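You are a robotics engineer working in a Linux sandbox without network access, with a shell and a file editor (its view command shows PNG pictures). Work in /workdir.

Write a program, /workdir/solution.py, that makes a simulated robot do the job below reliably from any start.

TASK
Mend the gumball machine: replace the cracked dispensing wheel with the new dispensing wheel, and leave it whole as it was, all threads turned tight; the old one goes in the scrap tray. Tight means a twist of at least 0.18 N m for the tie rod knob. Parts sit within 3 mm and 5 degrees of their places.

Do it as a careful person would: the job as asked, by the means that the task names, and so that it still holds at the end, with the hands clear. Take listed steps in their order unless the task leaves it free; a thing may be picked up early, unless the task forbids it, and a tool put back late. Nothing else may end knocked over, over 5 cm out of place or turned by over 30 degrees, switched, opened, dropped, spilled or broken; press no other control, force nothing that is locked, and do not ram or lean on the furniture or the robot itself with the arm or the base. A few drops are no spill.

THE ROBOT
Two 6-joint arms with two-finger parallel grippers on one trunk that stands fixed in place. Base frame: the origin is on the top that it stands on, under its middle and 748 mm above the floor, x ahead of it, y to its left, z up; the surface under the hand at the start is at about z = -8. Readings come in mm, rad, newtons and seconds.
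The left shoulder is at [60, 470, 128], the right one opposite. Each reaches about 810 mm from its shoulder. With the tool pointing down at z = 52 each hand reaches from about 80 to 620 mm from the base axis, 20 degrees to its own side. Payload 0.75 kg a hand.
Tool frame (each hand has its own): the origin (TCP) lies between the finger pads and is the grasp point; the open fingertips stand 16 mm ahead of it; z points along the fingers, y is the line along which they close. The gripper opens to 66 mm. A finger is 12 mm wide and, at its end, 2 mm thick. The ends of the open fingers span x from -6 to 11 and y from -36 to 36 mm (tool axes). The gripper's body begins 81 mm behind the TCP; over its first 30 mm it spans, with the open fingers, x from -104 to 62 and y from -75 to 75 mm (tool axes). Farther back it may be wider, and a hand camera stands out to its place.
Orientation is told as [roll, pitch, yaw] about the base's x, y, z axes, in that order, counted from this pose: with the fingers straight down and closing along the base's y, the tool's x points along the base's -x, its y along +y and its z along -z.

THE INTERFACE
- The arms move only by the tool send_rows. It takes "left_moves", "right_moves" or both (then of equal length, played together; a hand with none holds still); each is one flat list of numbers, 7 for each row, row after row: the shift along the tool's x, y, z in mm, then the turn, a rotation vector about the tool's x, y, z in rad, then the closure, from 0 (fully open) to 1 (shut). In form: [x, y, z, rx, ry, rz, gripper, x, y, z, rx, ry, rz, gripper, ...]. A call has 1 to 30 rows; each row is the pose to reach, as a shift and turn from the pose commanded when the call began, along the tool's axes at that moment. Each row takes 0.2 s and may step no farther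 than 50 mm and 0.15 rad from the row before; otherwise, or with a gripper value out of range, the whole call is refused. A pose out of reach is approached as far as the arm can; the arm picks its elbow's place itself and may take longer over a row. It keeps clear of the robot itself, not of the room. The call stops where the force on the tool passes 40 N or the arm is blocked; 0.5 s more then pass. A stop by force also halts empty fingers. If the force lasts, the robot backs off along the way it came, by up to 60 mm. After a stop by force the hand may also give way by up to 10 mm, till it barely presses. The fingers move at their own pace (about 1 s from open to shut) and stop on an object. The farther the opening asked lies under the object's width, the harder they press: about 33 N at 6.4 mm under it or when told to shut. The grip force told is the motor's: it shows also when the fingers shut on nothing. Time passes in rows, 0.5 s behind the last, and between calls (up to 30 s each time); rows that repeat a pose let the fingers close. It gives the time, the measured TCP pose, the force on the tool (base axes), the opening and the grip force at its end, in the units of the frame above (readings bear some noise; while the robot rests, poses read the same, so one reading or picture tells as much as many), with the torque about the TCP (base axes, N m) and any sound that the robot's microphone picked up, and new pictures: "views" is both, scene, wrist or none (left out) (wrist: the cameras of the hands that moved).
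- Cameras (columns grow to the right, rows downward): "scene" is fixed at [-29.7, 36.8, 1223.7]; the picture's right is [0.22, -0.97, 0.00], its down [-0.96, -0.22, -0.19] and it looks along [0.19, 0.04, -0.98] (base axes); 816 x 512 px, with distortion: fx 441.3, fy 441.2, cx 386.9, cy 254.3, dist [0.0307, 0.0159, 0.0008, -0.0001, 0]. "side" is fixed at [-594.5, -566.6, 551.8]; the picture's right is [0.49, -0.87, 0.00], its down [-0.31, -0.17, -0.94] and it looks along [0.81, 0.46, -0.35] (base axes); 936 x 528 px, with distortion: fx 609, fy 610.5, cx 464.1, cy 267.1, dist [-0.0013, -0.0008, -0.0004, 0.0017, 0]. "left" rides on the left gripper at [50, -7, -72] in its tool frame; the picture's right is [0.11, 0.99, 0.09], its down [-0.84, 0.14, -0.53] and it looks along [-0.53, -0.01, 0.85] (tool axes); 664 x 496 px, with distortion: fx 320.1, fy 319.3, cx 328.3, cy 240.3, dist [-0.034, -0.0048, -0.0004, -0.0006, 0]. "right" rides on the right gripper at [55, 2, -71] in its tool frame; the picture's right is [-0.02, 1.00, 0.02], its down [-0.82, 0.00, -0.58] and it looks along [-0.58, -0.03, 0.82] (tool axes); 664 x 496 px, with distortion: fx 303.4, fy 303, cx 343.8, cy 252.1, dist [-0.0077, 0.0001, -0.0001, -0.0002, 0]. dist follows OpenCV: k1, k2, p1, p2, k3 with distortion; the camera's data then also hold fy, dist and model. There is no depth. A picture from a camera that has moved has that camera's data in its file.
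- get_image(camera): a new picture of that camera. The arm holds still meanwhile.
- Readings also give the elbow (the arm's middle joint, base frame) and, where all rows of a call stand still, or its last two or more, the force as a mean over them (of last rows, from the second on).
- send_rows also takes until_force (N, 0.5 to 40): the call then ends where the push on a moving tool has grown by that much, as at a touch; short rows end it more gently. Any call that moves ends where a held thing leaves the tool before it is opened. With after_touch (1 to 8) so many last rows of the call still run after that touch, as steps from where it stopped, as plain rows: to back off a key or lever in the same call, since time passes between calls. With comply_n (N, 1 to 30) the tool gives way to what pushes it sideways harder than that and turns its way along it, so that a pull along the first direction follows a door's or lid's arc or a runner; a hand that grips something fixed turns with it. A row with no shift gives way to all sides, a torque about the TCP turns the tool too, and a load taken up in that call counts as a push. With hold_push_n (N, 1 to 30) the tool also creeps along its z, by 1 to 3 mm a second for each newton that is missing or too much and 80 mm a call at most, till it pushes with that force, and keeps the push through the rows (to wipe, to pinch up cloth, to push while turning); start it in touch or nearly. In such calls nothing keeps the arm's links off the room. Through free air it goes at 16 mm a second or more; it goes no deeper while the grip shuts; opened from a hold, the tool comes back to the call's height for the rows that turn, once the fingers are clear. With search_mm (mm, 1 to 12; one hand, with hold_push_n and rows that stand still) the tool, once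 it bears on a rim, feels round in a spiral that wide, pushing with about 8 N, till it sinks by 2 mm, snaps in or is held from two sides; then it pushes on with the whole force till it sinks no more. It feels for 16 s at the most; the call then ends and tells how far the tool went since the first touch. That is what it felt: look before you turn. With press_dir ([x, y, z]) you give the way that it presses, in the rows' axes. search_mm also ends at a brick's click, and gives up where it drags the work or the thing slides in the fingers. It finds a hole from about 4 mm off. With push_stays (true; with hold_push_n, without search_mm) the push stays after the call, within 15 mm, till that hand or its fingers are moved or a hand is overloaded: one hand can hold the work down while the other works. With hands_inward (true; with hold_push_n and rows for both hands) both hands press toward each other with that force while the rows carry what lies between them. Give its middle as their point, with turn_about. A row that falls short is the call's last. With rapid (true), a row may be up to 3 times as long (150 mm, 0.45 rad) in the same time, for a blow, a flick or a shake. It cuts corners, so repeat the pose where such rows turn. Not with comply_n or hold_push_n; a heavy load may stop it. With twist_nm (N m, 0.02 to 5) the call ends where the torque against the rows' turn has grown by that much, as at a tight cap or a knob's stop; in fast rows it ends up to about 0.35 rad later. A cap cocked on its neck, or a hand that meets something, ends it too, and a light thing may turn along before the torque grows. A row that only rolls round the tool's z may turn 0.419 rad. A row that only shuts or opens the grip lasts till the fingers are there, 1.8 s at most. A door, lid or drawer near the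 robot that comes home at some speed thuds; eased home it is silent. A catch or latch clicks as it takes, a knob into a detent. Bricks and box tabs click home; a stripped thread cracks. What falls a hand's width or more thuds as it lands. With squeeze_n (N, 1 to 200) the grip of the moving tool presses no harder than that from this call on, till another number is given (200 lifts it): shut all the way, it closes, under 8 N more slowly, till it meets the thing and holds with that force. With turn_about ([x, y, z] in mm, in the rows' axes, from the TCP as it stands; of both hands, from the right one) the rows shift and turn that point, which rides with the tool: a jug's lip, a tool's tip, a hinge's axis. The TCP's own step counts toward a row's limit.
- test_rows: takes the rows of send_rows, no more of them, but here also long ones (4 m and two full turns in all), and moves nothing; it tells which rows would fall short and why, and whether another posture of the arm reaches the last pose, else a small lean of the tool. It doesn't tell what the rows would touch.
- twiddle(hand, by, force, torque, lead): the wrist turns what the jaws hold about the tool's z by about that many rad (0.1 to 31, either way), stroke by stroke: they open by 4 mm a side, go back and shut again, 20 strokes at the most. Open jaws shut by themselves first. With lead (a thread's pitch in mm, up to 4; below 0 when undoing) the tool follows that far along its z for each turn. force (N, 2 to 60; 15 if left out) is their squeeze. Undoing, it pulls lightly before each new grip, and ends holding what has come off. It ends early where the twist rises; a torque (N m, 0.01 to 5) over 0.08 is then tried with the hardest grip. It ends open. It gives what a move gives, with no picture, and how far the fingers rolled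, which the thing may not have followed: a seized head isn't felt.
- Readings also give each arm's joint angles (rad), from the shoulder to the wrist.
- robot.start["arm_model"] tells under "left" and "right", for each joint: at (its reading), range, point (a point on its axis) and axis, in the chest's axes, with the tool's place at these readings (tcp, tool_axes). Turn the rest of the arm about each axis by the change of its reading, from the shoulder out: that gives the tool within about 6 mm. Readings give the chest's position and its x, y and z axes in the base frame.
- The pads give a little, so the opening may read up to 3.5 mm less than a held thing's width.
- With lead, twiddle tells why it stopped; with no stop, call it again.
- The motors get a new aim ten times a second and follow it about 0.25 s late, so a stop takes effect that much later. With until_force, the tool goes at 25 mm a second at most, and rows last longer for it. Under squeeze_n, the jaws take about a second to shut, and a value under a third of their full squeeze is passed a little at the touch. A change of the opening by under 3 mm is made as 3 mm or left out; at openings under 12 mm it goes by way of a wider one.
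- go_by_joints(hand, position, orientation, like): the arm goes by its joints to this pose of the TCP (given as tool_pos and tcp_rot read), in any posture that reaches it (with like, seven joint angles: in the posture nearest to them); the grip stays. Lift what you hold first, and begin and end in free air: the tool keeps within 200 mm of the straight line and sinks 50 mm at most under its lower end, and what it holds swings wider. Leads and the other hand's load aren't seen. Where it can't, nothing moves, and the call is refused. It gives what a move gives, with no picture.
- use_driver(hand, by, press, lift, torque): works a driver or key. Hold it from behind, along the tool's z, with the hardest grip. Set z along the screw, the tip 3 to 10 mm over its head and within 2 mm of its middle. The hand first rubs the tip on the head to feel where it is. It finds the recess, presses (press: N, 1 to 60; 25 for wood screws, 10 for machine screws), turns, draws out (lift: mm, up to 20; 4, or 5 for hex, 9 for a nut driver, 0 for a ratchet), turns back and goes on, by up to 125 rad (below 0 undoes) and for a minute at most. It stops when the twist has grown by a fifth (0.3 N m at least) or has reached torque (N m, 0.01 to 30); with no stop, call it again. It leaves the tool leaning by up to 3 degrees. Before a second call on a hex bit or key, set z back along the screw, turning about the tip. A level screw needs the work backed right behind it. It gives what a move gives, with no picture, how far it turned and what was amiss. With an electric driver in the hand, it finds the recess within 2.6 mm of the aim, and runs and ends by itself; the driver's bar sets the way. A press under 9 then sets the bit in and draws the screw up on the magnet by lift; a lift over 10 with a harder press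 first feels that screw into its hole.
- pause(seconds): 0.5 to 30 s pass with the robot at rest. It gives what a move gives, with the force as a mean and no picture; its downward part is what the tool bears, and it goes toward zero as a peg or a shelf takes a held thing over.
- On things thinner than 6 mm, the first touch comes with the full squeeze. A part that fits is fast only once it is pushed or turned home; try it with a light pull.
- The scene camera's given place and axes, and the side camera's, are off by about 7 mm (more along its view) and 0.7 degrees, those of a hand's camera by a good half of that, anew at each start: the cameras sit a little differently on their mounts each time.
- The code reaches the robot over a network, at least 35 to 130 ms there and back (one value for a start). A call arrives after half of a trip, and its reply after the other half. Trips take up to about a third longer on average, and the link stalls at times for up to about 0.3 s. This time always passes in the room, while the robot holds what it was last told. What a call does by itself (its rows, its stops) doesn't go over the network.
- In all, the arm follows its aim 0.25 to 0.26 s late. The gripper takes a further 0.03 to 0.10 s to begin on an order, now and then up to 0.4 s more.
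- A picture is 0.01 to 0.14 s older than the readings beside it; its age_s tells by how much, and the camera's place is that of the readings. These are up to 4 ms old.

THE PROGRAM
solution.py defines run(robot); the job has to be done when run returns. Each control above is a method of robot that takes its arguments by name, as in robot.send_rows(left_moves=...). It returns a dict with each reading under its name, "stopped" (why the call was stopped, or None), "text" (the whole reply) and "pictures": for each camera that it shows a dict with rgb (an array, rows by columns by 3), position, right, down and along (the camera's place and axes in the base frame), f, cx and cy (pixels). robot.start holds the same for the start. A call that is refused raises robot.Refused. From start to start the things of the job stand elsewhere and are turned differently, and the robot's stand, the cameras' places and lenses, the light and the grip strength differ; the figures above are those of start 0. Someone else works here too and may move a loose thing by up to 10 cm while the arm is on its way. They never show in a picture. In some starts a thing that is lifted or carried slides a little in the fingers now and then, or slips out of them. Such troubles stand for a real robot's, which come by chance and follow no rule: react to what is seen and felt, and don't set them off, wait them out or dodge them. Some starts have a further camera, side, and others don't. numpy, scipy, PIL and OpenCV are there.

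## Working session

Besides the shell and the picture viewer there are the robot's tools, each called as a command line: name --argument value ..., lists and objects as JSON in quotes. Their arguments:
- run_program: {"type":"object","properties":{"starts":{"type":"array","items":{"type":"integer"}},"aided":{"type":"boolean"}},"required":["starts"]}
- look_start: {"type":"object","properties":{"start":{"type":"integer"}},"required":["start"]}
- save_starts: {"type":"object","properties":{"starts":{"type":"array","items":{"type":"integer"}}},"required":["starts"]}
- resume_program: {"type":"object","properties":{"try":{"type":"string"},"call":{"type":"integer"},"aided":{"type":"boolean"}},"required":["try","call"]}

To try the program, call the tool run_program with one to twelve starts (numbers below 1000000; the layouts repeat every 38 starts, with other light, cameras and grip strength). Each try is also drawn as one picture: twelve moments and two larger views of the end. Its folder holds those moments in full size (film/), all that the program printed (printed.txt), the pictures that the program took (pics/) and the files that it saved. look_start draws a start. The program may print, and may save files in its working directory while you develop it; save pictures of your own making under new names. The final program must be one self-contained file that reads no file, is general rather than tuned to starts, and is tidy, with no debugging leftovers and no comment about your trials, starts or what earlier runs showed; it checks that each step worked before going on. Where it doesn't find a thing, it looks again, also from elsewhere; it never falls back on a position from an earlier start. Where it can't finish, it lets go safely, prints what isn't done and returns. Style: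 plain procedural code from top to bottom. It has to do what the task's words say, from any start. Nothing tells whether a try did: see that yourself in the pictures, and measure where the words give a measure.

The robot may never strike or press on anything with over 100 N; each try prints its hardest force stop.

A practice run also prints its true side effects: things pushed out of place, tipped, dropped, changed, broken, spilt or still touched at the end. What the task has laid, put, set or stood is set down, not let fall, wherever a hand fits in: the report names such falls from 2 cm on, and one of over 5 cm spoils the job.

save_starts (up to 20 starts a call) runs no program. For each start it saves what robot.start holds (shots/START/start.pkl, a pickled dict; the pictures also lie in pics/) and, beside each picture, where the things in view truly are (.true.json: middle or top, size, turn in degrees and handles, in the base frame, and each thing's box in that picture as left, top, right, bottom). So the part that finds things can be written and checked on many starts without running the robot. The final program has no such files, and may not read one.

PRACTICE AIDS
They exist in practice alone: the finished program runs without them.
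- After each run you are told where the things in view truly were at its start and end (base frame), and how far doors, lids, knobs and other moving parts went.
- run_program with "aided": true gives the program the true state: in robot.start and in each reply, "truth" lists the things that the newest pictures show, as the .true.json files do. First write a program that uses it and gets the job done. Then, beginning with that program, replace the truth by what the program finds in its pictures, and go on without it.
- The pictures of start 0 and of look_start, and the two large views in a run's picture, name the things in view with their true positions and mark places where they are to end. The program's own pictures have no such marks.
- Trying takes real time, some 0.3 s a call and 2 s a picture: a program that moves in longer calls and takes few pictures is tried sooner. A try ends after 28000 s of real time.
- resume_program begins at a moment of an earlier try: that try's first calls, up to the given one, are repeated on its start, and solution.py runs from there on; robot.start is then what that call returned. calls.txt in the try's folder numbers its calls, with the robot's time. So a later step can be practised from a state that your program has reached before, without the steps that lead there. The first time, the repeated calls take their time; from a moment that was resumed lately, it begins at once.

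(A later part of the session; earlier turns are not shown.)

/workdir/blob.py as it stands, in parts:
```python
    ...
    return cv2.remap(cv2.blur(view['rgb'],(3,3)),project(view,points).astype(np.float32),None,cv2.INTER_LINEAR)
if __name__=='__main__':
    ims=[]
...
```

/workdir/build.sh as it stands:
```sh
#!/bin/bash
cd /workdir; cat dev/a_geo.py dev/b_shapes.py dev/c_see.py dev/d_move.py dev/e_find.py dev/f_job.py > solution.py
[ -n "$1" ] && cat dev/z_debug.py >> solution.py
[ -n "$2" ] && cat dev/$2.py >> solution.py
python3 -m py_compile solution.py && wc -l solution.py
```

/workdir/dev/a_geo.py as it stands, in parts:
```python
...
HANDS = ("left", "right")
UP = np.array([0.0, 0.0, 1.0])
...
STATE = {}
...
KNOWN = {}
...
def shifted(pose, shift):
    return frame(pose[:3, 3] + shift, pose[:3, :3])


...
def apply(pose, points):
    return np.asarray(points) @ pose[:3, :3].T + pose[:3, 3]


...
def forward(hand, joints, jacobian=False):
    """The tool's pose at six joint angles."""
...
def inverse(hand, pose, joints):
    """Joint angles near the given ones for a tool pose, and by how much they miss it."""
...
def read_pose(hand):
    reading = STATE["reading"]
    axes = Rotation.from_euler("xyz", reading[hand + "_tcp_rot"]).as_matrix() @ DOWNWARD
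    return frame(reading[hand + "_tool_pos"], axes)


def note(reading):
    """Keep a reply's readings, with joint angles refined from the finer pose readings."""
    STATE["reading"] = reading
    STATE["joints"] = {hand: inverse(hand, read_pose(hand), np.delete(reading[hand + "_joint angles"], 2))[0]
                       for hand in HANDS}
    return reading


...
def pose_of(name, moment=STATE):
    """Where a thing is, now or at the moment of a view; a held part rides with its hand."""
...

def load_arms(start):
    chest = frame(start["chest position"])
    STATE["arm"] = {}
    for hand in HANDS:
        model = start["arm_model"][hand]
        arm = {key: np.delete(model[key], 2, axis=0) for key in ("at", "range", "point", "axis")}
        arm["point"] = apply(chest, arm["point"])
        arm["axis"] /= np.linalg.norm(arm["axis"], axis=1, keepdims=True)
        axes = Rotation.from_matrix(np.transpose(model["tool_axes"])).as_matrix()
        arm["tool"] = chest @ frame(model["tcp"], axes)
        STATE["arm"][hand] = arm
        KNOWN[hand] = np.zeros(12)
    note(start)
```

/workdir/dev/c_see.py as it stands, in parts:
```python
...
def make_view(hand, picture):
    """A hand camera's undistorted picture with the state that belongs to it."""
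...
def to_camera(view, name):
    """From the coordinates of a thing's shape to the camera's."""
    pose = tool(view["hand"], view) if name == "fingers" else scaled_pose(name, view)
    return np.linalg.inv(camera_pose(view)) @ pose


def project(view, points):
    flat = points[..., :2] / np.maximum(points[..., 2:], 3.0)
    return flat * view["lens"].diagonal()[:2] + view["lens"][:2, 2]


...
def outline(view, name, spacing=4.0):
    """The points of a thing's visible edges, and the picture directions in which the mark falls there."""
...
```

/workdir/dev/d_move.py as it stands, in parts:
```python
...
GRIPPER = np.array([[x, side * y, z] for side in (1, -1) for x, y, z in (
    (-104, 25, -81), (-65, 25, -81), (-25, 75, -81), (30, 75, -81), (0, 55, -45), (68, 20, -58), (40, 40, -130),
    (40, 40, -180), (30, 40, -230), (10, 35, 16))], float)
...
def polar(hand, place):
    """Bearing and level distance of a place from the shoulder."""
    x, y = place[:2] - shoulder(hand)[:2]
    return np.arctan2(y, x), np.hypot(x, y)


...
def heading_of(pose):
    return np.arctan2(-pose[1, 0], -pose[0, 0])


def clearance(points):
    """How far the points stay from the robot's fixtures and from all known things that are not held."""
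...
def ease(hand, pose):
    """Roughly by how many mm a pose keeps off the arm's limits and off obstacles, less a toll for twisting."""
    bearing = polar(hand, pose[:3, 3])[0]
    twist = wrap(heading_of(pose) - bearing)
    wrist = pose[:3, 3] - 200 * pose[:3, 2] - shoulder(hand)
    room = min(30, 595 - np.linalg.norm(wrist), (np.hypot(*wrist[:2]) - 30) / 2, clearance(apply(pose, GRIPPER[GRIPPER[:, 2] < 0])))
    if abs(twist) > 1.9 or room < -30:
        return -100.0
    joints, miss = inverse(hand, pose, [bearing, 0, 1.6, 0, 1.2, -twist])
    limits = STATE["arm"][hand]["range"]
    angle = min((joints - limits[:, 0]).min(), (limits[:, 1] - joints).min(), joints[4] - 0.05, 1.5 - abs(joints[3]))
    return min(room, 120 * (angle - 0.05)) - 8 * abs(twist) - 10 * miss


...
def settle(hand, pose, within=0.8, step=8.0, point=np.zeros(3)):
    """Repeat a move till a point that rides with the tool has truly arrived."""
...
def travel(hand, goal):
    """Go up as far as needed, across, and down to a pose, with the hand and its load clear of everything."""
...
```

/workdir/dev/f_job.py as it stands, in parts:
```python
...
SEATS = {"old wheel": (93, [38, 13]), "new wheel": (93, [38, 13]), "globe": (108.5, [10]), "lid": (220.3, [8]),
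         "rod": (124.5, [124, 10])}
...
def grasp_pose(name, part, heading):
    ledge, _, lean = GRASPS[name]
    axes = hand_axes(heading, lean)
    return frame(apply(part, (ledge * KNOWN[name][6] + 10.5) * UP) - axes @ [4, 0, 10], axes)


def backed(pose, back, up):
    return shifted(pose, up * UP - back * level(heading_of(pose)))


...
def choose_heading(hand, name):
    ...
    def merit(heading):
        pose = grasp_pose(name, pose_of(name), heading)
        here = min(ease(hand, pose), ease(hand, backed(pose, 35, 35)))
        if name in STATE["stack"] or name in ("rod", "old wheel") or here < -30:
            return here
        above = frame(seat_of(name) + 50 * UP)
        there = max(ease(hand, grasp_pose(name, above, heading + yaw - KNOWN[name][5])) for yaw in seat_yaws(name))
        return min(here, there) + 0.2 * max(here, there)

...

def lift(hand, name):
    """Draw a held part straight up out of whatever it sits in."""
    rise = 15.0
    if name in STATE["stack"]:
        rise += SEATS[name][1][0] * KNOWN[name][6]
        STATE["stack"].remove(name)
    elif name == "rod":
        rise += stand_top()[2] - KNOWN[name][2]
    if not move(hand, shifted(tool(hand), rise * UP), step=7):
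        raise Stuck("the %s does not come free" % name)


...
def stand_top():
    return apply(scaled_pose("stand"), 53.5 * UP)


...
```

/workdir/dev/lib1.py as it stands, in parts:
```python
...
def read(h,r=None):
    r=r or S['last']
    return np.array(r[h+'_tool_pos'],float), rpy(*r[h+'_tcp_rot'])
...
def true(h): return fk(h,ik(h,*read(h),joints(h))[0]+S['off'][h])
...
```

```bash
cd /workdir && grep -v "^ *[0-9.]* #[0-9]* *\. " runs/016_start0/log.txt | cut -c1-220 | grep -v "travel\|settle" | head -120; tail -25 runs/016_start0/log.txt | cut -c1-200
```

```text
   0.0 #0  calibrate()
   9.4 #4    search(whole machine )
  10.8 #6      recognize(whole machine v6) -> sight(0.87 n98) [165.6 1.5 8.8 | 0.0 4.5 -4.4 | 0.947 1.00 1.00]
  10.8 #6    search -> sight(0.87 n98) 
  10.8 #6    search(whole machine )
  12.9 #8      recognize(whole machine v8) -> sight(0.93 n88) [206.7 -37.5 6.8 | -0.1 -0.9 -7.6 | 0.967 1.00 1.00]
  12.9 #8    search -> sight(0.93 n88) 
  16.6 #10    locate(whole machine v10  28) -> sight(0.89 n163) [203.5 -21.4 -0.1 | -0.6 0.0 -6.8 | 0.995 1.00 1.00]
  18.4 #12    locate(whole machine v12  28) -> sight(0.88 n171) [206.1 -23.0 -8.1 | -0.1 -0.1 -5.5 | 1.005 1.00 1.00]
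  20.9 #14    locate(whole machine v14  28) -> sight(0.87 n141) [204.0 -23.3 -9.4 | 0.0 0.1 -5.7 | 1.003 1.00 1.00]
  26.5 #17    locate(whole machine v17  28) -> sight(0.91 n159) [197.8 -22.6 -9.9 | 0.2 -0.1 -7.1 | 1.003 1.00 1.00]
  28.4 #19    locate(whole machine v19  28) -> sight(0.90 n163) [196.2 -25.9 -9.1 | 0.0 0.1 -5.9 | 1.003 1.00 1.00]
  31.6 #21    locate(whole machine v21  28) -> sight(0.95 n145) [200.0 -26.4 -8.6 | -0.2 -0.1 -6.4 | 1.003 1.00 1.00]
  34.5 #23    locate(whole machine v23  28) -> sight(0.80 n135) [198.1 -24.9 -7.6 | 0.1 -0.1 -6.7 | 1.001 1.00 1.00]
  37.4 #25    locate(whole machine v25  28) -> sight(0.99 n158) [196.0 -25.9 -7.8 | -0.2 0.2 -6.5 | 1.000 1.00 1.00]
  40.5 #27    locate(whole machine v27  28) -> sight(0.99 n150) [196.4 -25.5 -7.8 | 0.0 0.0 -6.3 | 0.999 1.00 1.00]
  43.3 #28  CAL left [ 30.89  15.02  -5.58 -77.11 -23.96 -29.77  -5.47  -3.92   6.52   8.25  -0.35  -4.82]
  43.3 #28  CAL right [-12.11  -1.58  -0.44  19.05   4.15 -24.22   4.24   0.74  -2.75   1.95   7.19   0.28]
  43.3 #28  CAL machine [197.9 -25.5 -8.1 | 0.0 0.0 -6.4 | 1.001 1.00 1.00] lid [197.9 -25.5 212.5 | 0.0 0.0 -6.4 | 1.001 1.00 1.00] ERR [ 1.9  1.5 -0.5] yaw -96.0 tilt 0
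  43.3 #28  search(tray )
  44.8 #30    recognize(tray v30) -> sight(0.91 n89) [213.3 -339.3 -8.1 | 0.0 0.0 -79.8 | 0.959 0.99 1.00] ERR [ 0.3  0.7 -0.8] yaw -79.0 tilt 0
  44.8 #30  search -> sight(0.91 n89) 
  44.8 #30  search(new wheel )
  46.9 #32    recognize(new wheel v32) -> sight(0.97 n95) [32.4 -210.4 -7.2 | 0.0 0.0 15.2 | 1.001 1.00 1.00] ERR [0.4 2.6 0.2] yaw -104.0 tilt 0
  46.9 #32  search -> sight(0.97 n95) 
  46.9 #32  search(stand )
  48.9 #34    recognize(stand v34) -> sight(1.00 n91) [225.1 273.1 -8.1 | 0.0 0.0 -1.3 | 1.010 1.00 1.00]
  48.9 #34  search -> sight(1.00 n91) 
  48.9 #34  inspect(left stand 190 )
  55.9 #38    locate(stand v36,v38  28 0.60) -> sight(0.97 n152) [223.9 272.3 -8.2 | 0.0 0.0 -1.5 | 1.004 1.00 1.00]
  55.9 #38  unscrew(right)
  55.9 #38    sight_machine(right)
  60.2 #40      locate(watched machine v40 ) -> sight(0.77 n61) [197.7 -24.4 -8.1 | 0.0 0.0 -6.0 | 1.001 1.00 1.00]
  62.5 #42      locate(machine v42  20) -> sight(0.89 n124) [198.2 -25.3 -7.9 | 0.0 0.0 -6.3 | 1.001 1.00 1.00]
  69.7 #47    grip_knob(right 0.00 2.20)
  71.5 #49      locate(watched machine v49 ) -> sight(0.77 n61) [197.8 -24.5 -8.1 | 0.0 0.0 -5.9 | 1.001 1.00 1.00]
  76.8 #52    grip_knob(right 0.88 2.20)
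  79.8 #54      locate(watched machine v54 ) -> sight(0.77 n61) [197.8 -24.4 -8.1 | 0.0 0.0 -5.8 | 1.001 1.00 1.00]
  88.5 #60    grip_knob(right 1.75 2.20)
  91.3 #62      locate(watched machine v62 ) -> sight(0.77 n61) [197.8 -24.3 -8.1 | 0.0 0.0 -5.8 | 1.001 1.00 1.00]
  98.9 #68    grip_knob(right 2.63 2.20)
 101.7 #70      locate(watched machine v70 ) -> sight(0.77 n61) [197.8 -24.3 -8.1 | 0.0 0.0 -5.9 | 1.001 1.00 1.00]
 110.2 #76    grip_knob(right 3.50 2.20)
 113.0 #78      locate(watched machine v78 ) -> sight(0.77 n61) [197.8 -24.4 -8.1 | 0.0 0.0 -5.9 | 1.001 1.00 1.00]
 123.7 #87    grip_knob(right 4.38 2.20)
 126.6 #89      locate(watched machine v89 ) -> sight(0.77 n61) [197.8 -24.4 -8.1 | 0.0 0.0 -5.9 | 1.001 1.00 1.00]
 134.4 #95    grip_knob(right 5.25 2.20)
 137.2 #97      locate(watched machine v97 ) -> sight(0.77 n61) [197.8 -24.3 -8.1 | 0.0 0.0 -5.9 | 1.001 1.00 1.00]
 145.3 #103    grip_knob(right 6.13 2.20)
 148.1 #105      locate(watched machine v105 ) -> sight(0.77 n61) [198.1 -25.3 -8.1 | 0.0 0.0 -6.1 | 1.001 1.00 1.00]
 156.3 #111    grip_knob(right 7.00 2.20)
 159.3 #113      locate(watched machine v113 ) -> sight(0.77 n61) [198.1 -25.3 -8.1 | 0.0 0.0 -6.0 | 1.001 1.00 1.00]
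 169.6 #122    grip_knob(right 7.88 2.20)
 172.3 #124      locate(watched machine v124 ) -> sight(0.77 n61) [198.2 -25.3 -8.1 | 0.0 0.0 -6.0 | 1.001 1.00 1.00]
 180.8 #131    grip_knob(right 8 2.20)
 183.7 #133      locate(watched machine v133 ) -> sight(0.77 n61) [197.8 -25.2 -8.1 | 0.0 0.0 -6.0 | 1.001 1.00 1.00]
 189.7 #137    rod_is_free(right)
 189.7 #138      locate(lid v138  20 0.30) -> sight(0.95 n78) [197.5 -26.3 211.0 | 0.0 0.0 -6.2 | 1.001 1.00 1.00] ERR [ 1.5  0.7 -1.9] yaw -96.0 tilt 0
 191.1 #140      locate(lid v140  20 0.30) -> sight(0.94 n81) [197.7 -26.0 211.4 | 0.0 0.0 -6.2 | 1.001 1.00 1.00] ERR [ 1.7  1.  -1.6] yaw -96.0 tilt 0
 192.2 #141    rod_is_free -> True 
 199.2 #145  sight_machine(left)
 200.4 #147    locate(watched machine v147 ) -> sight(0.89 n55) [197.7 -24.2 -7.9 | 0.0 0.0 -6.3 | 1.001 1.00 1.00]
 203.2 #149    locate(machine v149  20) -> sight(0.77 n109) [198.2 -24.7 -7.9 | 0.0 0.0 -6.8 | 1.001 1.00 1.00]
 203.2 #149  transfer(left rod )
 203.2 #149    take(left rod)
 208.3 #151      locate(lid v151  20 0.35) -> sight(0.97 n73) [196.6 -23.5 212.5 | 0.0 0.0 -6.8 | 1.001 1.00 1.00] ERR [ 0.6  2.5 -0.5] yaw -96.0 tilt 0
 215.0 #157    lift(left rod)
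 215.0 #157  END cpu 9
 196.4 #144    . r n4 P[182.2 -78.8 279.5] h1.29 l0.01 F[1.8, 6.0, 2.3] T[-0.03, 0.09, -0.07] gap 46.0 gf 0 
 196.4 #144    travel(right P[ 112.1 -302.9  330. ] h1.27 l0.12)
 199.2 #145      . r n10 P[ 111.1 -306.6  329.2] h1.26 l0.14 F[-0.6, 2.7, 1.6] T[0.06, -0.08, -0.05] gap 65.9 gf 0 
 199.2 #145  sight_machine(left)
 199.2 #145    travel(right P[ 112.1 -302.9  330. ] h1.27 l0.12)
 200.4 #146      . r n3 P[ 111.8 -305.6  326.2] h1.27 l0.11 F[0.5, -1.5, -2.4] T[0.05, 0.0, -0.03] gap 65.9 gf 0 
 200.4 #147    locate(watched machine v147 ) -> sight(0.89 n55) [197.7 -24.2 -7.9 | 0.0 0.0 -6.3 | 1.001 1.00 1.00]
 200.4 #147    travel(left P[180.  104.6 194.2] h-1.30 l0.60)
 203.2 #148      . l n10 P[178.7 105.7 190.8] h-1.30 l0.59 F[-0.4, -0.8, 2.8] T[0.06, 0.04, 0.0] gap 65.9 gf 0 
 203.2 #149    locate(machine v149  20) -> sight(0.77 n109) [198.2 -24.7 -7.9 | 0.0 0.0 -6.8 | 1.001 1.00 1.00]
 203.2 #149  transfer(left rod )
 203.2 #149    take(left rod)
 203.2 #149      travel(left P[159.  -20.8 305.2] h-0.10 l0.80)
 208.3 #150        . l n20 P[157.6 -23.5 299.9] h-0.12 l0.80 F[1.1, 9.2, -4.9] T[-0.11, 0.04, -0.03] gap 51.9 gf 0 
 208.3 #151      locate(lid v151  20 0.35) -> sight(0.97 n73) [196.6 -23.5 212.5 | 0.0 0.0 -6.8 | 1.001 1.00 1.00] ERR [ 0.6  2.5 -0.5] yaw -96.0 tilt 0
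 208.3 #151      settle(left P[174.  -21.1 275.2] h-0.10 l0.80 2.00)
 209.8 #152        . l n4 P[171.2 -24.6 267.1] h-0.13 l0.80 F[-1.4, -9.2, 2.5] T[0.08, -0.05, 0.0] gap 51.9 gf 0 
 210.8 #153        . l n2 P[174.1 -21.2 275.7] h-0.09 l0.80 F[-0.4, -8.9, 3.1] T[0.13, 0.03, -0.03] gap 51.9 gf 0 
 210.8 #153      settle(left P[191.9 -22.9 270.2] h-0.10 l0.80 1.10 5.00)
 212.2 #154        . l n4 P[193.4 -21.7 269.1] h-0.10 l0.80 F[-0.3, 0.3, -0.3] T[-0.07, -0.03, 0.02] gap 51.9 gf 0 
 213.0 #155        . l n1 P[193.1 -22.3 271.1] h-0.09 l0.80 F[-0.5, 2.6, -0.2] T[0.06, 0.04, 0.05] gap 51.9 gf 0 
 213.8 #156        . l n1 P[192.  -23.1 270.9] h-0.09 l0.80 F[0.4, -1.6, 2.8] T[-0.03, 0.09, -0.05] gap 51.9 gf 0 
 215.0 #157      . l n1 P[191.4 -23.8 269.9] h-0.10 l0.81 F[-0.4, -4.9, 5.2] T[-0.06, 0.23, -0.01] gap 30.0 gf 33 
 215.0 #157    lift(left rod)
 215.0 #157  END cpu 9
```

```bash
cd /workdir && cp off.py old/off_old.py && cat > off.py <<'EOF'
import pickle,sys,json,glob,time,copy
def src(*n):
    for f in n: exec(compile(open(f'/workdir/dev/{f}.py').read(),f,'exec'),globals())
src('a_geo','b_shapes','c_see','d_move','e_find','f_job')
np.set_printoptions(precision=2,suppress=True,linewidth=200)
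U=np.r_[[1e3]*6,1,1,1,[1e3]*3]
def shot(s): return pickle.load(open(f'/workdir/shots/{s}/start.pkl','rb'))
def truths(s): return {t['name']:t for f in glob.glob(f'/workdir/shots/{s}/pics/*.true.json') for t in json.load(open(f))['things']}
def folder(n): return glob.glob('/workdir/runs/%03d_*'%n)[0] if isinstance(n,int) else '/workdir/runs/'+n
def records(n):
    out={}
    with open(folder(n)+'/views.pkl','rb') as f:
        while 1:
            try: d=pickle.load(f)
            except Exception: break
            out[d['id']]=d
    return out
def restore(d):
    KNOWN.clear(); KNOWN.update(copy.deepcopy(d['KNOWN'])); STATE.update(copy.deepcopy(d['STATE']))
    p=dict(d['pic']); p['rgb']=cv2.imdecode(p['rgb'],1); v=make_view(d['hand'],p); v['id']=d['id']; return v
def draw(view,names=(),k=1,gamma=.75):
    im=cv2.resize((255*(view['rgb']/255.)**gamma).astype(np.uint8),None,fx=k,fy=k,interpolation=cv2.INTER_CUBIC)
    for name in names:
        sp,n=outline(view,name)
        if len(sp):
            for p in project(view,apply(to_camera(view,name),sp)): cv2.circle(im,tuple(((p+.5)*k*8-4).astype(int)),7,(0,255,0),-1,cv2.LINE_AA,3)
    return im
def sheet(ims,cols,w,out='/workdir/pics/c.png',labels=None):
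    h=w*ims[0].shape[0]//ims[0].shape[1]; W=np.zeros((h*-(-len(ims)//cols),w*cols,3),np.uint8)
    for i,im in enumerate(ims):
        t=cv2.resize(im,(w,h),interpolation=cv2.INTER_AREA if im.shape[1]>w else cv2.INTER_CUBIC)
        if labels: cv2.putText(t,str(labels[i]),(3,14),0,.45,(255,255,0),1,cv2.LINE_AA)
        W[i//cols*h:i//cols*h+h,i%cols*w:i%cols*w+w]=t
    cv2.imwrite(out,W[...,::-1])
if __name__=='__main__':
    # off.py RUN cols width id[:name,name] ...
    R=records(int(sys.argv[1]) if sys.argv[1].isdigit() else sys.argv[1]); ims=[]
    for a in sys.argv[4:]:
        i,_,names=a.partition(':'); ims.append(draw(restore(R[int(i)]),[n.replace('_',' ') for n in names.split(',') if n]))
    sheet(ims,int(sys.argv[2]),int(sys.argv[3]),labels=sys.argv[4:])
EOF
cat > lg.sh <<'EOF'
#!/bin/bash
# lg.sh RUNFOLDERGLOB : short log
grep -v "^ *[0-9.]* #[0-9]* *\. " /workdir/runs/$1*/log.txt | grep -v "travel(\|settle(\|watched machine\|grip_knob\|whole machine" | cut -c1-${2:-200}
EOF
chmod +x lg.sh
cat > t1.py <<'EOF'
from off import *
R=records(16); v=restore(R[149])
print(STATE['arm']['left']['range'])
hand='left';name='rod'
b=polar(hand,KNOWN[name])[0]
for k in range(-10,11,2):
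    pose=grasp_pose(name,pose_of(name),b+k*.15)
    print(k,[round(ease(hand,p),1) for p in (pose,backed(pose,35,35),shifted(pose,139*UP))],clearance(apply(pose,GRIPPER[GRIPPER[:,2]<0])),inverse(hand,pose,[b,0,1.6,0,1.2,-k*.15]))
EOF
python3 t1.py
```

```text
[[-3.05  3.05]
 [-1.82  1.22]
 [ 0.03  3.11]
 [-3.05  3.05]
 [-1.83  2.2 ]
 [-3.05  3.05]]
-10 [np.float64(-227.2), np.float64(-402.2), -100.0] 50.08356649038039 (array([1.01, 0.71, 0.55, 0.85, 1.94, 4.8 ]), np.float64(0.0005867119347975347))
-8 [np.float64(-232.0), np.float64(-238.3), -100.0] 50.08356649038039 (array([1.01, 0.45, 1.  , 0.8 , 1.6 , 4.86]), np.float64(0.0005658437330886557))
-6 [np.float64(-249.5), np.float64(-251.6), np.float64(-335.2)] 50.08356649038038 (array([1.03, 0.28, 1.26, 0.75, 1.31, 5.02]), np.float64(8.189312205735614e-05))
-4 [np.float64(-278.2), np.float64(-279.0), np.float64(-316.5)] 50.083566490380406 (array([1.09, 0.14, 1.45, 0.65, 1.04, 5.28]), np.float64(3.724525983330925e-05))
-2 [np.float64(-324.9), np.float64(-325.1), np.float64(-349.6)] 50.083566490380406 (array([1.18, 0.06, 1.56, 0.41, 0.81, 5.69]), np.float64(0.0013603196817281505))
0 [np.float64(-203.0), np.float64(-203.0), np.float64(-203.0)] 50.08356649038039 (array([-1.84, -1.81,  1.6 ,  3.14,  2.14, -0.  ]), np.float64(2.7590670690358365e-06))
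2 [np.float64(-163.8), np.float64(-156.5), np.float64(-166.3)] 50.08356649038039 (array([-1.73, -1.8 ,  1.56,  2.79,  2.12,  0.11]), np.float64(0.007147725252695776))
4 [np.float64(25.2), np.float64(-120.7), np.float64(-136.0)] 50.08356649038038 (array([ 1.51,  0.14,  1.45, -0.65,  1.04,  1.  ]), np.float64(2.568190965979124e-05))
6 [np.float64(22.7), np.float64(-98.1), np.float64(-178.0)] 50.083566490380406 (array([ 1.57,  0.28,  1.26, -0.75,  1.31,  1.26]), np.float64(4.689216415698638e-05))
8 [np.float64(20.2), np.float64(-90.1), -100.0] 50.083566490380406 (array([ 1.59,  0.45,  1.  , -0.8 ,  1.6 ,  1.42]), np.float64(0.0022055792130295515))
10 [np.float64(-13.5), np.float64(-259.8), -100.0] 50.08356649038039 (array([ 1.58,  0.71,  0.55, -0.85,  1.94,  1.48]), np.float64(0.00021904683880791254))
```

```bash
cd /workdir && cat > t1.py <<'EOF'
from off import *
R=records(16); v=restore(R[149])
for h in HANDS:
    print(STATE['arm'][h]['axis'],STATE['arm'][h]['at'])
    for q in ([0,0,1.6,0,1.2,0],[.5,0,1.6,0,1.2,0],[0,0,1.6,0,1.57,0.5]):
        p=forward(h,np.array(q)); print(h,q,p[:3,3],polar(h,p[:3,3]),heading_of(p),np.arccos(-p[2,2]))
EOF
python3 t1.py; grep -n "grip_knob" -A9 runs/016_start0/log.txt | sed -n 1,60p | cut -c1-180
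```

```text
[[ 0.    0.   -1.  ]
 [ 0.01  1.    0.  ]
 [ 0.01  1.    0.  ]
 [-0.95  0.01 -0.31]
 [ 0.    1.    0.  ]
 [ 0.02 -0.    1.  ]] [ 0.01 -0.33  1.59 -0.    1.9   0.  ]
left [0, 0, 1.6, 0, 1.2, 0] [486.39 469.96 231.01] (np.float64(-0.00010315226913038134), np.float64(426.3861155146438)) 0.0008819323472652312 0.3423609553403069
left [0.5, 0, 1.6, 0, 1.2, 0] [434.17 265.54 231.01] (np.float64(-0.5001031522691302), np.float64(426.38611551464373)) -0.49911806765273475 0.3423609553403069
left [0, 0, 1.6, 0, 1.57, 0.5] [413.8  470.01 219.51] (np.float64(2.7616028863183593e-05), np.float64(353.8034444323915)) 0.5010144970393303 0.027737752406209015
[[ 0.    0.    1.  ]
 [-0.4   0.91  0.  ]
 [-0.4   0.91  0.  ]
 [ 0.81  0.36  0.46]
 [-0.4   0.91 -0.  ]
 [-0.01 -0.01 -1.  ]] [ 0.42 -0.27  1.37 -0.    2.06  0.42]
right [0, 0, 1.6, 0, 1.2, 0] [ 486.42 -469.99  231.05] (np.float64(2.131297343299239e-05), np.float64(426.42367233250525)) -0.0008585580937774482 0.3423211081323083
right [0.5, 0, 1.6, 0, 1.2, 0] [ 434.22 -265.55  231.05] (np.float64(0.5000213129734332), np.float64(426.42367233250513)) 0.49914144190622245 0.3423211081323083
right [0, 0, 1.6, 0, 1.57, 0.5] [ 413.85 -470.03  219.55] (np.float64(-9.243314586404843e-05), np.float64(353.8458186052866)) -0.5009728256369016 0.027778864556449023
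86:  69.7 #47    grip_knob(right 0.00 2.20)
87-  71.5 #48      . r n6 P[197.6 -25.3 260.7] h-0.91 l0.01 F[2.3, 7.5, 3.4] T[-0.01, 0.09, 0.08] gap 49.9 gf 0 
88-  71.5 #49      locate(watched machine v49 ) -> sight(0.77 n61) [197.8 -24.5 -8.1 | 0.0 0.0 -5.9 | 1.001 1.00 1.00]
89-  71.5 #49      settle(right P[198.3 -25.4 260.4] h-0.93 l0.00 1.20)
90-  72.8 #50      . r n1 P[197.1 -26.1 260.6] h-0.92 l0.00 F[2.1, 4.9, -0.6] T[-0.18, 0.1, 0.07] gap 30.0 gf 33 
91-  75.8 #51    . r n12 P[197.1 -26.4 261.4] h-2.82 l0.00 F[0.6, 3.3, -0.1] T[-0.4, -0.07, -0.07] gap 30.0 gf 33 
92-  76.8 #52    . r n1 P[197.2 -26.3 261.4] h-2.81 l0.00 F[1.8, 5.0, 1.8] T[-0.04, 0.03, -0.07] gap 46.0 gf 0 
93:  76.8 #52    grip_knob(right 0.88 2.20)
94-  79.8 #53      . r n12 P[196.1 -26.4 262.9] h-0.91 l0.00 F[0.9, 2.3, 1.0] T[-0.08, 0.0, 0.02] gap 46.0 gf 0 
95-  79.8 #54      locate(watched machine v54 ) -> sight(0.77 n61) [197.8 -24.4 -8.1 | 0.0 0.0 -5.8 | 1.001 1.00 1.00]
96-  79.8 #54      settle(right P[198.3 -25.3 261.3] h-0.93 l0.00 1.20)
97-  80.7 #55        . r n1 P[199.8 -24.6 265.4] h-0.95 l0.01 F[-2.1, -6.6, -4.0] T[0.03, 0.01, 0.06] gap 46.0 gf 0 
98-  81.7 #56        . r n1 P[199.7 -25.  263.2] h-0.94 l0.01 F[0.6, 1.0, 1.6] T[0.06, 0.03, -0.04] gap 46.0 gf 0 
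99-  82.5 #57        . r n1 P[198.9 -25.6 260.9] h-0.93 l0.00 F[0.5, 0.8, 2.2] T[-0.07, -0.07, -0.05] gap 46.0 gf 0 
100-  83.7 #58      . r n1 P[196.8 -25.9 259.5] h-0.92 l0.01 F[2.3, 3.8, 9.3] T[-0.36, 0.27, -0.09] gap 30.0 gf 33 
101-  86.7 #59    . r n12 P[197.7 -26.  260.1] h-2.82 l0.01 F[-1.3, -6.3, -1.2] T[0.11, -0.19, -0.06] gap 30.0 gf 33 
102-  88.5 #60    . r n1 P[197.2 -27.1 260.8] h-2.82 l0.01 F[-1.1, -6.3, -3.0] T[0.06, -0.03, 0.03] gap 46.0 gf 0 
103:  88.5 #60    grip_knob(right 1.75 2.20)
104-  91.3 #61      . r n11 P[196.6 -24.6 259.4] h-0.90 l0.01 F[-0.4, 0.3, 0.4] T[0.05, -0.02, 0.05] gap 46.0 gf 0 
105-  91.3 #62      locate(watched machine v62 ) -> sight(0.77 n61) [197.8 -24.3 -8.1 | 0.0 0.0 -5.8 | 1.001 1.00 1.00]
106-  91.3 #62      settle(right P[198.3 -25.2 262.2] h-0.93 l0.00 1.20)
107-  92.2 #63        . r n1 P[199.2 -25.2 259.5] h-0.95 l0.00 F[2.1, 5.3, 1.5] T[0.06, 0.05, 0.12] gap 46.0 gf 0 
108-  93.0 #64        . r n1 P[199.8 -25.5 263.3] h-0.94 l0.00 F[-0.2, 1.5, -2.4] T[0.04, -0.02, -0.08] gap 46.0 gf 0 
109-  93.8 #65        . r n1 P[197.7 -25.8 263.2] h-0.93 l0.00 F[-0.5, 1.6, 2.0] T[0.06, -0.01, -0.03] gap 46.0 gf 0 
110-  95.0 #66      . r n1 P[197.1 -26.1 263.1] h-0.93 l0.00 F[2.1, 5.7, 10.1] T[-0.35, 0.29, -0.04] gap 30.0 gf 32 
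111-  97.9 #67    . r n12 P[197.5 -26.1 263.8] h-2.82 l0.00 F[0.5, 0.6, 1.4] T[-0.09, -0.08, -0.08] gap 30.0 gf 33 
112-  98.9 #68    . r n1 P[196.5 -25.5 262.9] h-2.82 l0.00 F[0.6, 3.0, 2.5] T[-0.03, 0.04, -0.04] gap 46.0 gf 0 
113:  98.9 #68    grip_knob(right 2.63 2.20)
114- 101.7 #69      . r n11 P[196.2 -26.5 262.5] h-0.91 l0.01 F[-0.6, -2.0, -1.0] T[-0.06, -0.04, 0.04] gap 46.0 gf 0 
115- 101.7 #70      locate(watched machine v70 ) -> sight(0.77 n61) [197.8 -24.3 -8.1 | 0.0 0.0 -5.9 | 1.001 1.00 1.00]
116- 101.7 #70      settle(right P[198.3 -25.2 263.1] h-0.93 l0.00 1.20)
117- 102.6 #71        . r n1 P[200.  -24.9 264.2] h-0.95 l0.01 F[-0.3, -4.9, -2.6] T[-0.04, 0.04, 0.05] gap 46.0 gf 0 
118- 103.4 #72        . r n1 P[199.6 -25.5 265.7] h-0.94 l0.01 F[0.0, 1.1, 1.2] T[0.07, 0.05, -0.04] gap 46.0 gf 0 
119- 104.2 #73        . r n1 P[198.9 -25.8 262.6] h-0.94 l0.00 F[1.5, 1.0, 3.0] T[-0.11, -0.04, -0.05] gap 46.0 gf 0 
120- 105.4 #74      . r n1 P[197.4 -26.  262.6] h-0.93 l0.01 F[0.8, 2.7, 8.7] T[-0.11, 0.1, -0.09] gap 30.0 gf 32 
121- 108.3 #75    . r n12 P[197.1 -26.2 263.1] h-2.82 l0.01 F[-1.7, -5.9, -1.6] T[-0.08, -0.08, -0.09] gap 30.0 gf 33 
122- 110.2 #76    . r n1 P[196.8 -27.3 263.4] h-2.82 l0.01 F[-1.5, -5.9, -3.6] T[0.08, -0.06, 0.02] gap 46.0 gf 0 
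123: 110.2 #76    grip_knob(right 3.50 2.20)
124- 113.0 #77      . r n11 P[196.7 -25.3 262.3] h-0.91 l0.01 F[-2.7, -6.2, -4.2] T[0.04, 0.0, 0.04] gap 46.0 gf 0 
125- 113.0 #78      locate(watched machine v78 ) -> sight(0.77 n61) [197.8 -24.4 -8.1 | 0.0 0.0 -5.9 | 1.001 1.00 1.00]
126- 113.0 #78      settle(right P[198.3 -25.3 263.9] h-0.93 l0.00 1.20)
127- 114.1 #79        . r n1 P[201.1 -25.6 262.9] h-0.95 l0.00 F[1.1, 4.9, 1.3] T[0.09, 0.06, 0.07] gap 46.0 gf 0 
128- 115.0 #80        . r n1 P[200.5 -25.7 264.1] h-0.95 l0.00 F[0.7, 2.2, -0.7] T[-0.05, 0.06, -0.04] gap 46.0 gf 0 
129- 115.8 #81        . r n1 P[198.5 -25.6 266.4] h-0.94 l0.01 F[-1.2, -1.1, -2.5] T[0.06, -0.04, -0.07] gap 46.0 gf 0 
130- 116.7 #82        . r n1 P[197.3 -24.6 263. ] h-0.92 l0.00 F[1.0, 2.7, 2.4] T[-0.05, 0.0, -0.07] gap 46.0 gf 0 
131- 117.8 #83        . r n1 P[198.1 -25.4 266.4] h-0.93 l0.00 F[-0.9, -3.5, -2.2] T[0.0, 0.07, 0.03] gap 46.0 gf 0 
132- 118.5 #84        . r n1 P[198.7 -25.3 262.5] h-0.93 l0.00 F[0.8, 2.9, 3.5] T[-0.05, 0.05, 0.08] gap 46.0 gf 0 
--
136: 123.7 #87    grip_knob(right 4.38 2.20)
137- 126.6 #88      . r n11 P[196.8 -25.1 262.3] h-0.92 l0.01 F[-1.0, -2.6, -1.8] T[0.07, 0.0, 0.07] gap 46.0 gf 0 
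138- 126.6 #89      locate(watched machine v89 ) -> sight(0.77 n61) [197.8 -24.4 -8.1 | 0.0 0.0 -5.9 | 1.001 1.00 1.00]
139- 126.6 #89      settle(right P[198.3 -25.3 264.8] h-0.93 l0.00 1.20)
140- 127.6 #90        . r n1 P[200.2 -25.7 265.3] h-0.94 l0.00 F[0.4, 0.9, -2.2] T[-0.05, -0.03, 0.01] gap 46.0 gf 0 
141- 128.4 #91        . r n1 P[199.7 -25.2 264.5] h-0.94 l0.00 F[2.4, 9.3, 4.0] T[-0.03, 0.04, -0.03] gap 46.0 gf 0 
142- 129.3 #92        . r n1 P[198.  -25.  264.5] h-0.93 l0.00 F[2.3, 6.6, 2.4] T[0.08, 0.0, -0.04] gap 46.0 gf 0 
143- 130.5 #93      . r n1 P[197.4 -26.4 264.5] h-0.93 l0.00 F[1.7, 2.7, -0.2] T[-0.2, 0.15, -0.08] gap 30.0 gf 33 
144- 133.4 #94    . r n12 P[197.1 -26.3 265.3] h-2.82 l0.00 F[-1.0, -1.4, -3.1] T[-0.1, -0.12, -0.05] gap 30.0 gf 33 
145- 134.4 #95    . r n1 P[197.  -26.5 265.5] h-2.82 l0.00 F[0.7, 0.9, -2.0] T[-0.04, -0.01, -0.06] gap 46.0 gf 0 
146: 134.4 #95    grip_knob(right 5.25 2.20)
147- 137.2 #96      . r n11 P[196.4 -26.5 267.6] h-0.91 l0.00 F[0.1, 1.7, 0.0] T[0.01, -0.06, 0.03] gap 46.0 gf 0 
```

```bash
cd /workdir && python3 - <<'EOF'
import re
p='dev/a_geo.py'; s=open(p).read()
s=s.replace('''    STATE["reading"] = reading
    STATE["joints"] = {hand: inverse(hand, read_pose(hand), np.delete(reading[hand + "_joint angles"], 2))[0]
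                       for hand in HANDS}
    return reading
''','''    STATE["reading"], STATE["joints"] = reading, {}
    for hand in HANDS:
        joints = np.delete(reading[hand + "_joint angles"], 2) * STATE["arm"][hand]["sense"]
        STATE["joints"][hand] = inverse(hand, read_pose(hand), joints)[0]
    return reading
''')
s=s.replace('''def load_arms(start):
''','''def load_arms(start):
    """Read the arms' models, counting the joints of the mirrored arm the same way round as the other's."""
''')
s=s.replace('''        arm["axis"] /= np.linalg.norm(arm["axis"], axis=1, keepdims=True)
''','''        arm["sense"] = np.where([1, 0, 0, 1, 0, 1], np.sign(arm["axis"][0, 2]), 1)
        arm["at"] *= arm["sense"]
        arm["axis"] *= (arm["sense"] / np.linalg.norm(arm["axis"], axis=1))[:, None]
''')
open(p,'w').write(s)
p='dev/d_move.py'; s=open(p).read()
s=s.replace('''    room = min(30, 595 - np.linalg.norm(wrist), (np.hypot(*wrist[:2]) - 30) / 2, clearance(apply(pose, GRIPPER[GRIPPER[:, 2] < 0])))
''','''    room = min(30, 595 - np.linalg.norm(wrist), (np.hypot(*wrist[:2]) - 30) / 2,
               clearance(apply(pose, GRIPPER[GRIPPER[:, 2] < 0])))
''')
open(p,'w').write(s)
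p='dev/f_job.py'; s=open(p).read()
s=s.replace('''        here = min(ease(hand, pose), ease(hand, backed(pose, 35, 35)))
''','''        here = min(ease(hand, near) for near in (pose, backed(pose, 35, 35), shifted(pose, way_out(name) * UP)))
''')
s=s.replace('''def lift(hand, name):
    """Draw a held part straight up out of whatever it sits in."""
    rise = 15.0
    if name in STATE["stack"]:
        rise += SEATS[name][1][0] * KNOWN[name][6]
        STATE["stack"].remove(name)
    elif name == "rod":
        rise += stand_top()[2] - KNOWN[name][2]
    if not move''','''def way_out(name):
    """How far a part must rise to be clear of what it sits in."""
    if name in STATE["stack"]:
        return SEATS[name][1][0] * KNOWN[name][6] + 15
    return stand_top()[2] - KNOWN[name][2] + 15 if name == "rod" else 15


def lift(hand, name):
    rise = way_out(name)
    if name in STATE["stack"]:
        STATE["stack"].remove(name)
    if not move''')
open(p,'w').write(s)
EOF
./build.sh debug; cat summ2.py; python3 summ2.py | head -45; python3 -c "
from off import *
print(truths(0).keys()); print(truths(0)['machine globe'])"
```

```text
1328 solution.py
import json,glob,pickle
for s in range(40):
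    th={}
    for f in glob.glob(f'shots/{s}/pics/*.true.json'):
        for t in json.load(open(f))['things']: th[t['name']]=t
    d=pickle.load(open(f'shots/{s}/start.pkl','rb'))
    def g(n):
        t=th.get(n)
        if not t: return 'NA'
        return '(%4d,%4d) y%4d'%(t['centre'][0],t['centre'][1],t['yaw'])
    k=th['tie rod knob']
    print('%2d'%s,'M',g('tie rod knob'),'top',k['foot_top_z'][1],'L',k['size'][2],'W',g('new dispensing wheel'),th.get('new dispensing wheel',{}).get('tilt'),'T',g('scrap tray'),'Lf',g('machine leaflet'),'z',th['scrap tray']['foot_top_z'][0],'cam',d['pictures']['scene']['position'].round(),d['pictures']['scene']['f'],len(d['pictures']))
 0 M ( 196, -27) y -96 top 263.0 L 154.0 W (  32,-213) y-104 0 T ( 213,-340) y -79 Lf ( 538,-232) y -98 z -8.0 cam [ -30.   37. 1224.] 441.3 4
 1 M ( 186,  39) y -98 top 230.0 L 132.0 W (  -6,-199) y 128 0 T ( 231,-211) y-100 Lf ( 474,-153) y -77 z -3.0 cam [-107.   96. 1223.] 606.3 4
 2 M ( 201, -22) y -96 top 247.0 L 141.0 W (  12,-236) y-140 0 T ( 254,-279) y -80 Lf ( 535,-266) y -97 z -2.0 cam [-134.   -6. 1232.] 446.9 4
 3 M ( 149,  10) y  88 top 238.0 L 138.0 W ( 268, 180) y -69 0 T ( 105, 270) y 105 Lf NA z -5.0 cam [ 317. -125. 1178.] 709.1 4
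 4 M ( 156,   1) y -92 top 256.0 L 148.0 W (  42,-194) y  17 0 T ( 196,-266) y -86 Lf ( 425,-311) y -83 z -4.0 cam [-327. -162. 1193.] 634.9 4
 5 M ( 170, -22) y -83 top 259.0 L 152.0 W (  30,-311) y  -4 0 T ( 229,-268) y -90 Lf ( 433,-250) y -75 z -9.0 cam [-236. -258. 1189.] 447.7 4
 6 M ( 200,  81) y-105 top 231.0 L 133.0 W (  64,-194) y -24 0 T ( 228,-187) y-107 Lf ( 488, -89) y -99 z -3.0 cam [-340. -188. 1321.] 702.1 4
 7 M ( 194,  49) y-107 top 261.0 L 151.0 W (   7,-165) y -83 0 T ( 182,-236) y -94 Lf ( 436,-124) y-115 z -5.0 cam [ -47.  286. 1136.] 716.2 4
 8 M ( 195, -23) y -96 top 230.0 L 136.0 W (  40,-273) y -39 0 T ( 236,-294) y -81 Lf ( 421,-151) y -86 z -10.0 cam [-112. -291. 1124.] 427.6 4
 9 M ( 202,   0) y -87 top 244.0 L 142.0 W (  85,-147) y  84 0 T ( 204,-253) y-101 Lf ( 422,-356) y-108 z -7.0 cam [-169.   32. 1194.] 702.1 4
10 M ( 168, -45) y-106 top 223.0 L 132.0 W (   8,-307) y  22 0 T ( 195,-310) y -90 Lf ( 414,-254) y-107 z -9.0 cam [ -83.   44. 1173.] 471.6 4
11 M ( 198, -43) y -98 top 254.0 L 148.0 W ( 115,-177) y 174 0 T ( 227,-323) y -81 Lf ( 456,-354) y-100 z -6.0 cam [-124.   -8. 1225.] 614.7 4
12 M ( 153,  -6) y -87 top 264.0 L 153.0 W (  63,-213) y  47 0 T ( 205,-257) y -84 Lf ( 455,-170) y -86 z -6.0 cam [-146.   25. 1202.] 604.3 4
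13 M ( 185,  35) y -91 top 230.0 L 136.0 W ( 178,-137) y  77 0 T (  30,-230) y 110 Lf ( 506,-234) y -84 z -10.0 cam [-142.   98. 1227.] 692.3 4
14 M ( 185,  52) y-102 top 240.0 L 140.0 W (  33,-113) y  80 0 T ( 188,-181) y -95 Lf ( 457,-103) y -87 z -6.0 cam [-133. -221. 1043.] 573.0 4
15 M ( 193, -19) y -86 top 244.0 L 139.0 W ( 100,-312) y -18 0 T ( 250,-305) y -84 Lf ( 494,-287) y -72 z -1.0 cam [-118.   62. 1252.] 695.2 4
16 M ( 188,  -8) y -74 top 255.0 L 146.0 W (  81,-197) y -18 0 T ( 223,-235) y -98 Lf ( 536,-185) y-103 z -2.0 cam [-132.  120. 1157.] 709.1 4
17 M ( 186, -59) y -89 top 250.0 L 146.0 W (  75,-295) y -79 0 T ( 257,-300) y -89 Lf ( 512,-236) y -96 z -7.0 cam [-141.  303. 1154.] 695.2 4
18 M ( 199, -15) y -99 top 260.0 L 149.0 W (  52,-177) y 152 0 T ( 203,-188) y -88 Lf ( 501,-277) y -87 z -2.0 cam [  22.   83. 1281.] 661.6 4
19 M ( 160,  10) y -79 top 246.0 L 143.0 W (  46,-164) y 178 0 T ( 174,-266) y -89 Lf ( 471,-270) y -86 z -6.0 cam [-310.  -63. 1558.] 688.3 4
20 M ( 180,  14) y -89 top 247.0 L 143.0 W ( 142,-109) y-126 0 T ( 181,-263) y-105 Lf ( 410,-277) y -82 z -5.0 cam [  36.  124. 1231.] 702.1 4
21 M ( 143, -14) y -88 top 237.0 L 136.0 W (  72,-291) y -24 0 T ( 187,-292) y -91 Lf ( 447,-317) y -91 z -2.0 cam [-203.    3. 1218.] 701.8 4
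22 M ( 172,  -2) y -97 top 242.0 L 141.0 W (  16,-198) y 101 0 T ( 210,-261) y -82 Lf ( 489,-163) y-105 z -6.0 cam [-153.  296. 1098.] 681.5 4
23 M ( 207,  70) y-102 top 228.0 L 131.0 W (  40,-127) y -88 0 T ( 219,-195) y-100 Lf ( 427,-163) y -84 z -3.0 cam [-220.  -82. 1041.] 602.1 4
24 M ( 147,  17) y -81 top 261.0 L 149.0 W (  28,-198) y 142 0 T ( 181,-259) y -82 Lf ( 432,-221) y -97 z -1.0 cam [-150.  339. 1143.] 695.2 4
25 M ( 182,  25) y -93 top 253.0 L 149.0 W (  79,-202) y -85 0 T ( 262,-245) y -90 Lf ( 454,-186) y -80 z -9.0 cam [ -36.  209. 1210.] 695.2 4
26 M ( 167, -33) y -95 top 233.0 L 136.0 W (  27,-274) y -14 0 T ( 212,-304) y -94 Lf ( 452,-319) y -88 z -7.0 cam [-401.  157. 1537.] 688.3 4
27 M ( 175,  16) y -76 top 227.0 L 132.0 W (  39,-129) y  -6 0 T ( 205,-250) y -82 Lf ( 465,-117) y -97 z -5.0 cam [-104.  375. 1089.] 694.8 4
28 M ( 187,   0) y -78 top 243.0 L 141.0 W (  98,-224) y  97 0 T ( 232,-263) y -80 Lf ( 505,-227) y -87 z -5.0 cam [-352.  -50. 1506.] 688.3 4
29 M ( 160,  10) y -94 top 233.0 L 137.0 W (   5,-156) y   6 0 T ( 183,-253) y -98 Lf ( 461,-148) y -81 z -9.0 cam [-237.  -32. 1155.] 583.1 4
30 M ( 190, -41) y -79 top 234.0 L 135.0 W (  49,-235) y-169 0 T ( 225,-309) y -76 Lf ( 498,-241) y -81 z -4.0 cam [-241. -183. 1184.] 523.7 4
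31 M ( 194,  56) y -88 top 224.0 L 131.0 W (   5,-159) y  57 0 T ( 174,-127) y 175 Lf ( 560,-123) y -89 z -7.0 cam [  13. -161. 1126.] 450.8 4
32 M ( 173,  74) y -99 top 251.0 L 147.0 W (  -3,-144) y 167 0 T ( 214,-219) y -98 Lf ( 469,-116) y-101 z -8.0 cam [-139.  268. 1128.] 681.5 4
33 M ( 147,   4) y -81 top 256.0 L 147.0 W (  45,-190) y  94 0 T ( 177,-280) y -89 Lf ( 424,-210) y -97 z -2.0 cam [ -29.  -24. 1203.] 403.9 4
34 M ( 186, -38) y -68 top 261.0 L 152.0 W (  54,-283) y 158 0 T ( 236,-301) y -95 Lf ( 436,-224) y -90 z -6.0 cam [-251. -167. 1168.] 545.4 4
35 M ( 187,  29) y-101 top 230.0 L 132.0 W (  91, -96) y 119 0 T ( 219,-225) y -99 Lf ( 488,-111) y -81 z -3.0 cam [-347. -122. 1433.] 688.3 4
36 M ( 169, -30) y -92 top 256.0 L 149.0 W (  24,-264) y  97 0 T ( 217,-285) y -87 Lf ( 435,-148) y -86 z -6.0 cam [-200.   58. 1217.] 522.4 4
37 M ( 176, -36) y -83 top 251.0 L 145.0 W (  33,-299) y  47 0 T ( 170,-313) y-109 Lf ( 414,-239) y -77 z -4.0 cam [-114. -141. 1201.] 445.0 4
38 M ( 196, -27) y -96 top 263.0 L 154.0 W (  32,-213) y-104 0 T ( 213,-340) y -79 Lf ( 538,-232) y -98 z -8.0 cam [ -81. -167. 1194.] 416.4 4
39 M ( 186,  39) y -98 top 230.0 L 132.0 W (  -6,-199) y 128 0 T ( 231,-211) y-100 Lf ( 474,-153) y -77 z -3.0 cam [-122.   59. 1220.] 518.8 4
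dict_keys(['new dispensing wheel', 'machine globe', 'machine lid', 'tie rod knob', 'cracked dispensing wheel', 'gum scrap', 'scrap tray', 'machine leaflet'])
{'name': 'machine globe', 'centre': [196.0, -27.0, 161.0], 'size': [126.0, 122.0, 121.0], 'yaw': -96.0, 'tilt': 0, 'foot_top_z': [101.0, 222.0]}
```

run_program --starts '[0,1,3]' --aided true

```text
start 0: the program ran to its end; ended at 346 s after 306 calls; force stops 0; side effects: gum rod is still touched; picture: runs/017_start0/film.png
truly, at the start (base frame, mm): new dispensing wheel middle [32.0, -213.0, 9.0], turned -104.0 degrees; machine globe middle [196.0, -27.0, 161.0], turned -96.0 degrees; machine lid middle [196.0, -27.0, 227.0], turned -96.0 degrees; tie rod knob middle [196.0, -27.0, 186.0], turned -96.0 degrees; cracked dispensing wheel middle [196.0, -27.0, 102.0], turned -96.0 degrees; gum scrap top [213.0, -340.0, -4.0], turned -79.0 degrees; scrap tray middle [213.0, -340.0, 9.0], turned -79.0 degrees; machine leaflet middle [538.0, -232.0, 117.0], turned -98.0 degrees
truly, at the end (base frame, mm): new dispensing wheel middle [32.0, -213.0, 9.0], turned -104.0 degrees; machine globe middle [196.0, -27.0, 161.0], turned -96.0 degrees; machine lid middle [196.0, -29.0, 227.0], turned -96.0 degrees; tie rod knob middle [224.0, 263.0, 128.0], turned 178.0 degrees; cracked dispensing wheel middle [196.0, -27.0, 102.0], turned -96.0 degrees; gum scrap top [213.0, -340.0, -4.0], turned -79.0 degrees; machine body middle [191.0, -27.0, 57.0], turned -96.0 degrees; scrap tray middle [213.0, -340.0, 9.0], turned -79.0 degrees
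Stopped: the rod does not go into its place. Not done: opening the machine, scrapping the cracked wheel, fitting the new wheel, closing the machine, tightening the knob.

start 1: the program ran to its end; ended at 54 s after 38 calls; force stops 0; side effects: none; picture: runs/017_start1/film.png
truly, at the start (base frame, mm): new dispensing wheel middle [-6.0, -199.0, 11.0], turned 128.0 degrees; machine globe middle [186.0, 39.0, 143.0], turned -98.0 degrees; machine lid middle [186.0, 39.0, 200.0], turned -98.0 degrees; tie rod knob middle [186.0, 39.0, 164.0], turned -98.0 degrees; cracked dispensing wheel middle [186.0, 39.0, 92.0], turned -98.0 degrees; gum scrap top [231.0, -211.0, 2.0], turned -100.0 degrees; machine leaflet middle [474.0, -153.0, 139.0], turned -77.0 degrees; scrap tray middle [231.0, -211.0, 16.0], turned -100.0 degrees; machine body middle [181.0, 39.0, 53.0], turned -98.0 degrees
truly, at the end (base frame, mm): new dispensing wheel middle [-6.0, -199.0, 11.0], turned 128.0 degrees; machine globe middle [186.0, 39.0, 143.0], turned -98.0 degrees; machine lid middle [186.0, 39.0, 200.0], turned -98.0 degrees; tie rod knob middle [186.0, 39.0, 164.0], turned -98.0 degrees; cracked dispensing wheel middle [186.0, 39.0, 92.0], turned -98.0 degrees; gum scrap top [231.0, -211.0, 2.0], turned -100.0 degrees; scrap tray middle [231.0, -211.0, 16.0], turned -100.0 degrees; machine body middle [181.0, 39.0, 53.0], turned -98.0 degrees
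Stopped: a place is out of the left arm's reach. Not done: opening the machine, scrapping the cracked wheel, fitting the new wheel, closing the machine, tightening the knob.

start 3: the program ran to its end; ended at 464 s after 354 calls; force stops 0; side effects: gum rod is still touched; picture: runs/017_start3/film.png
truly, at the start (base frame, mm): new dispensing wheel middle [268.0, 180.0, 10.0], turned -69.0 degrees; machine globe middle [149.0, 10.0, 147.0], turned 88.0 degrees; machine lid middle [149.0, 10.0, 206.0], turned 88.0 degrees; tie rod knob middle [149.0, 10.0, 169.0], turned 88.0 degrees; cracked dispensing wheel middle [149.0, 10.0, 93.0], turned 88.0 degrees; gum scrap top [105.0, 270.0, -1.0], turned 105.0 degrees; scrap tray middle [105.0, 270.0, 13.0], turned 105.0 degrees; machine body middle [154.0, 10.0, 54.0], turned 88.0 degrees
truly, at the end (base frame, mm): new dispensing wheel middle [154.0, 18.0, 93.0], turned -143.0 degrees; machine globe middle [155.0, 16.0, 147.0], turned 91.0 degrees; machine lid middle [154.0, 16.0, 206.0], turned 94.0 degrees; tie rod knob middle [155.0, -327.0, 276.0], turned 46.0 degrees; cracked dispensing wheel middle [113.0, 272.0, 14.0], turned 100.0 degrees; gum scrap top [105.0, 270.0, -1.0], turned 105.0 degrees; scrap tray middle [105.0, 270.0, 13.0], turned 105.0 degrees; machine leaflet middle [-190.0, 119.0, 135.0], turned 89.0 degrees; machine body middle [160.0, 17.0, 54.0], turned 95.0 degrees
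Stopped: row 1 steps farther than a row can; nothing moved. Not done: closing the machine, tightening the knob.
```

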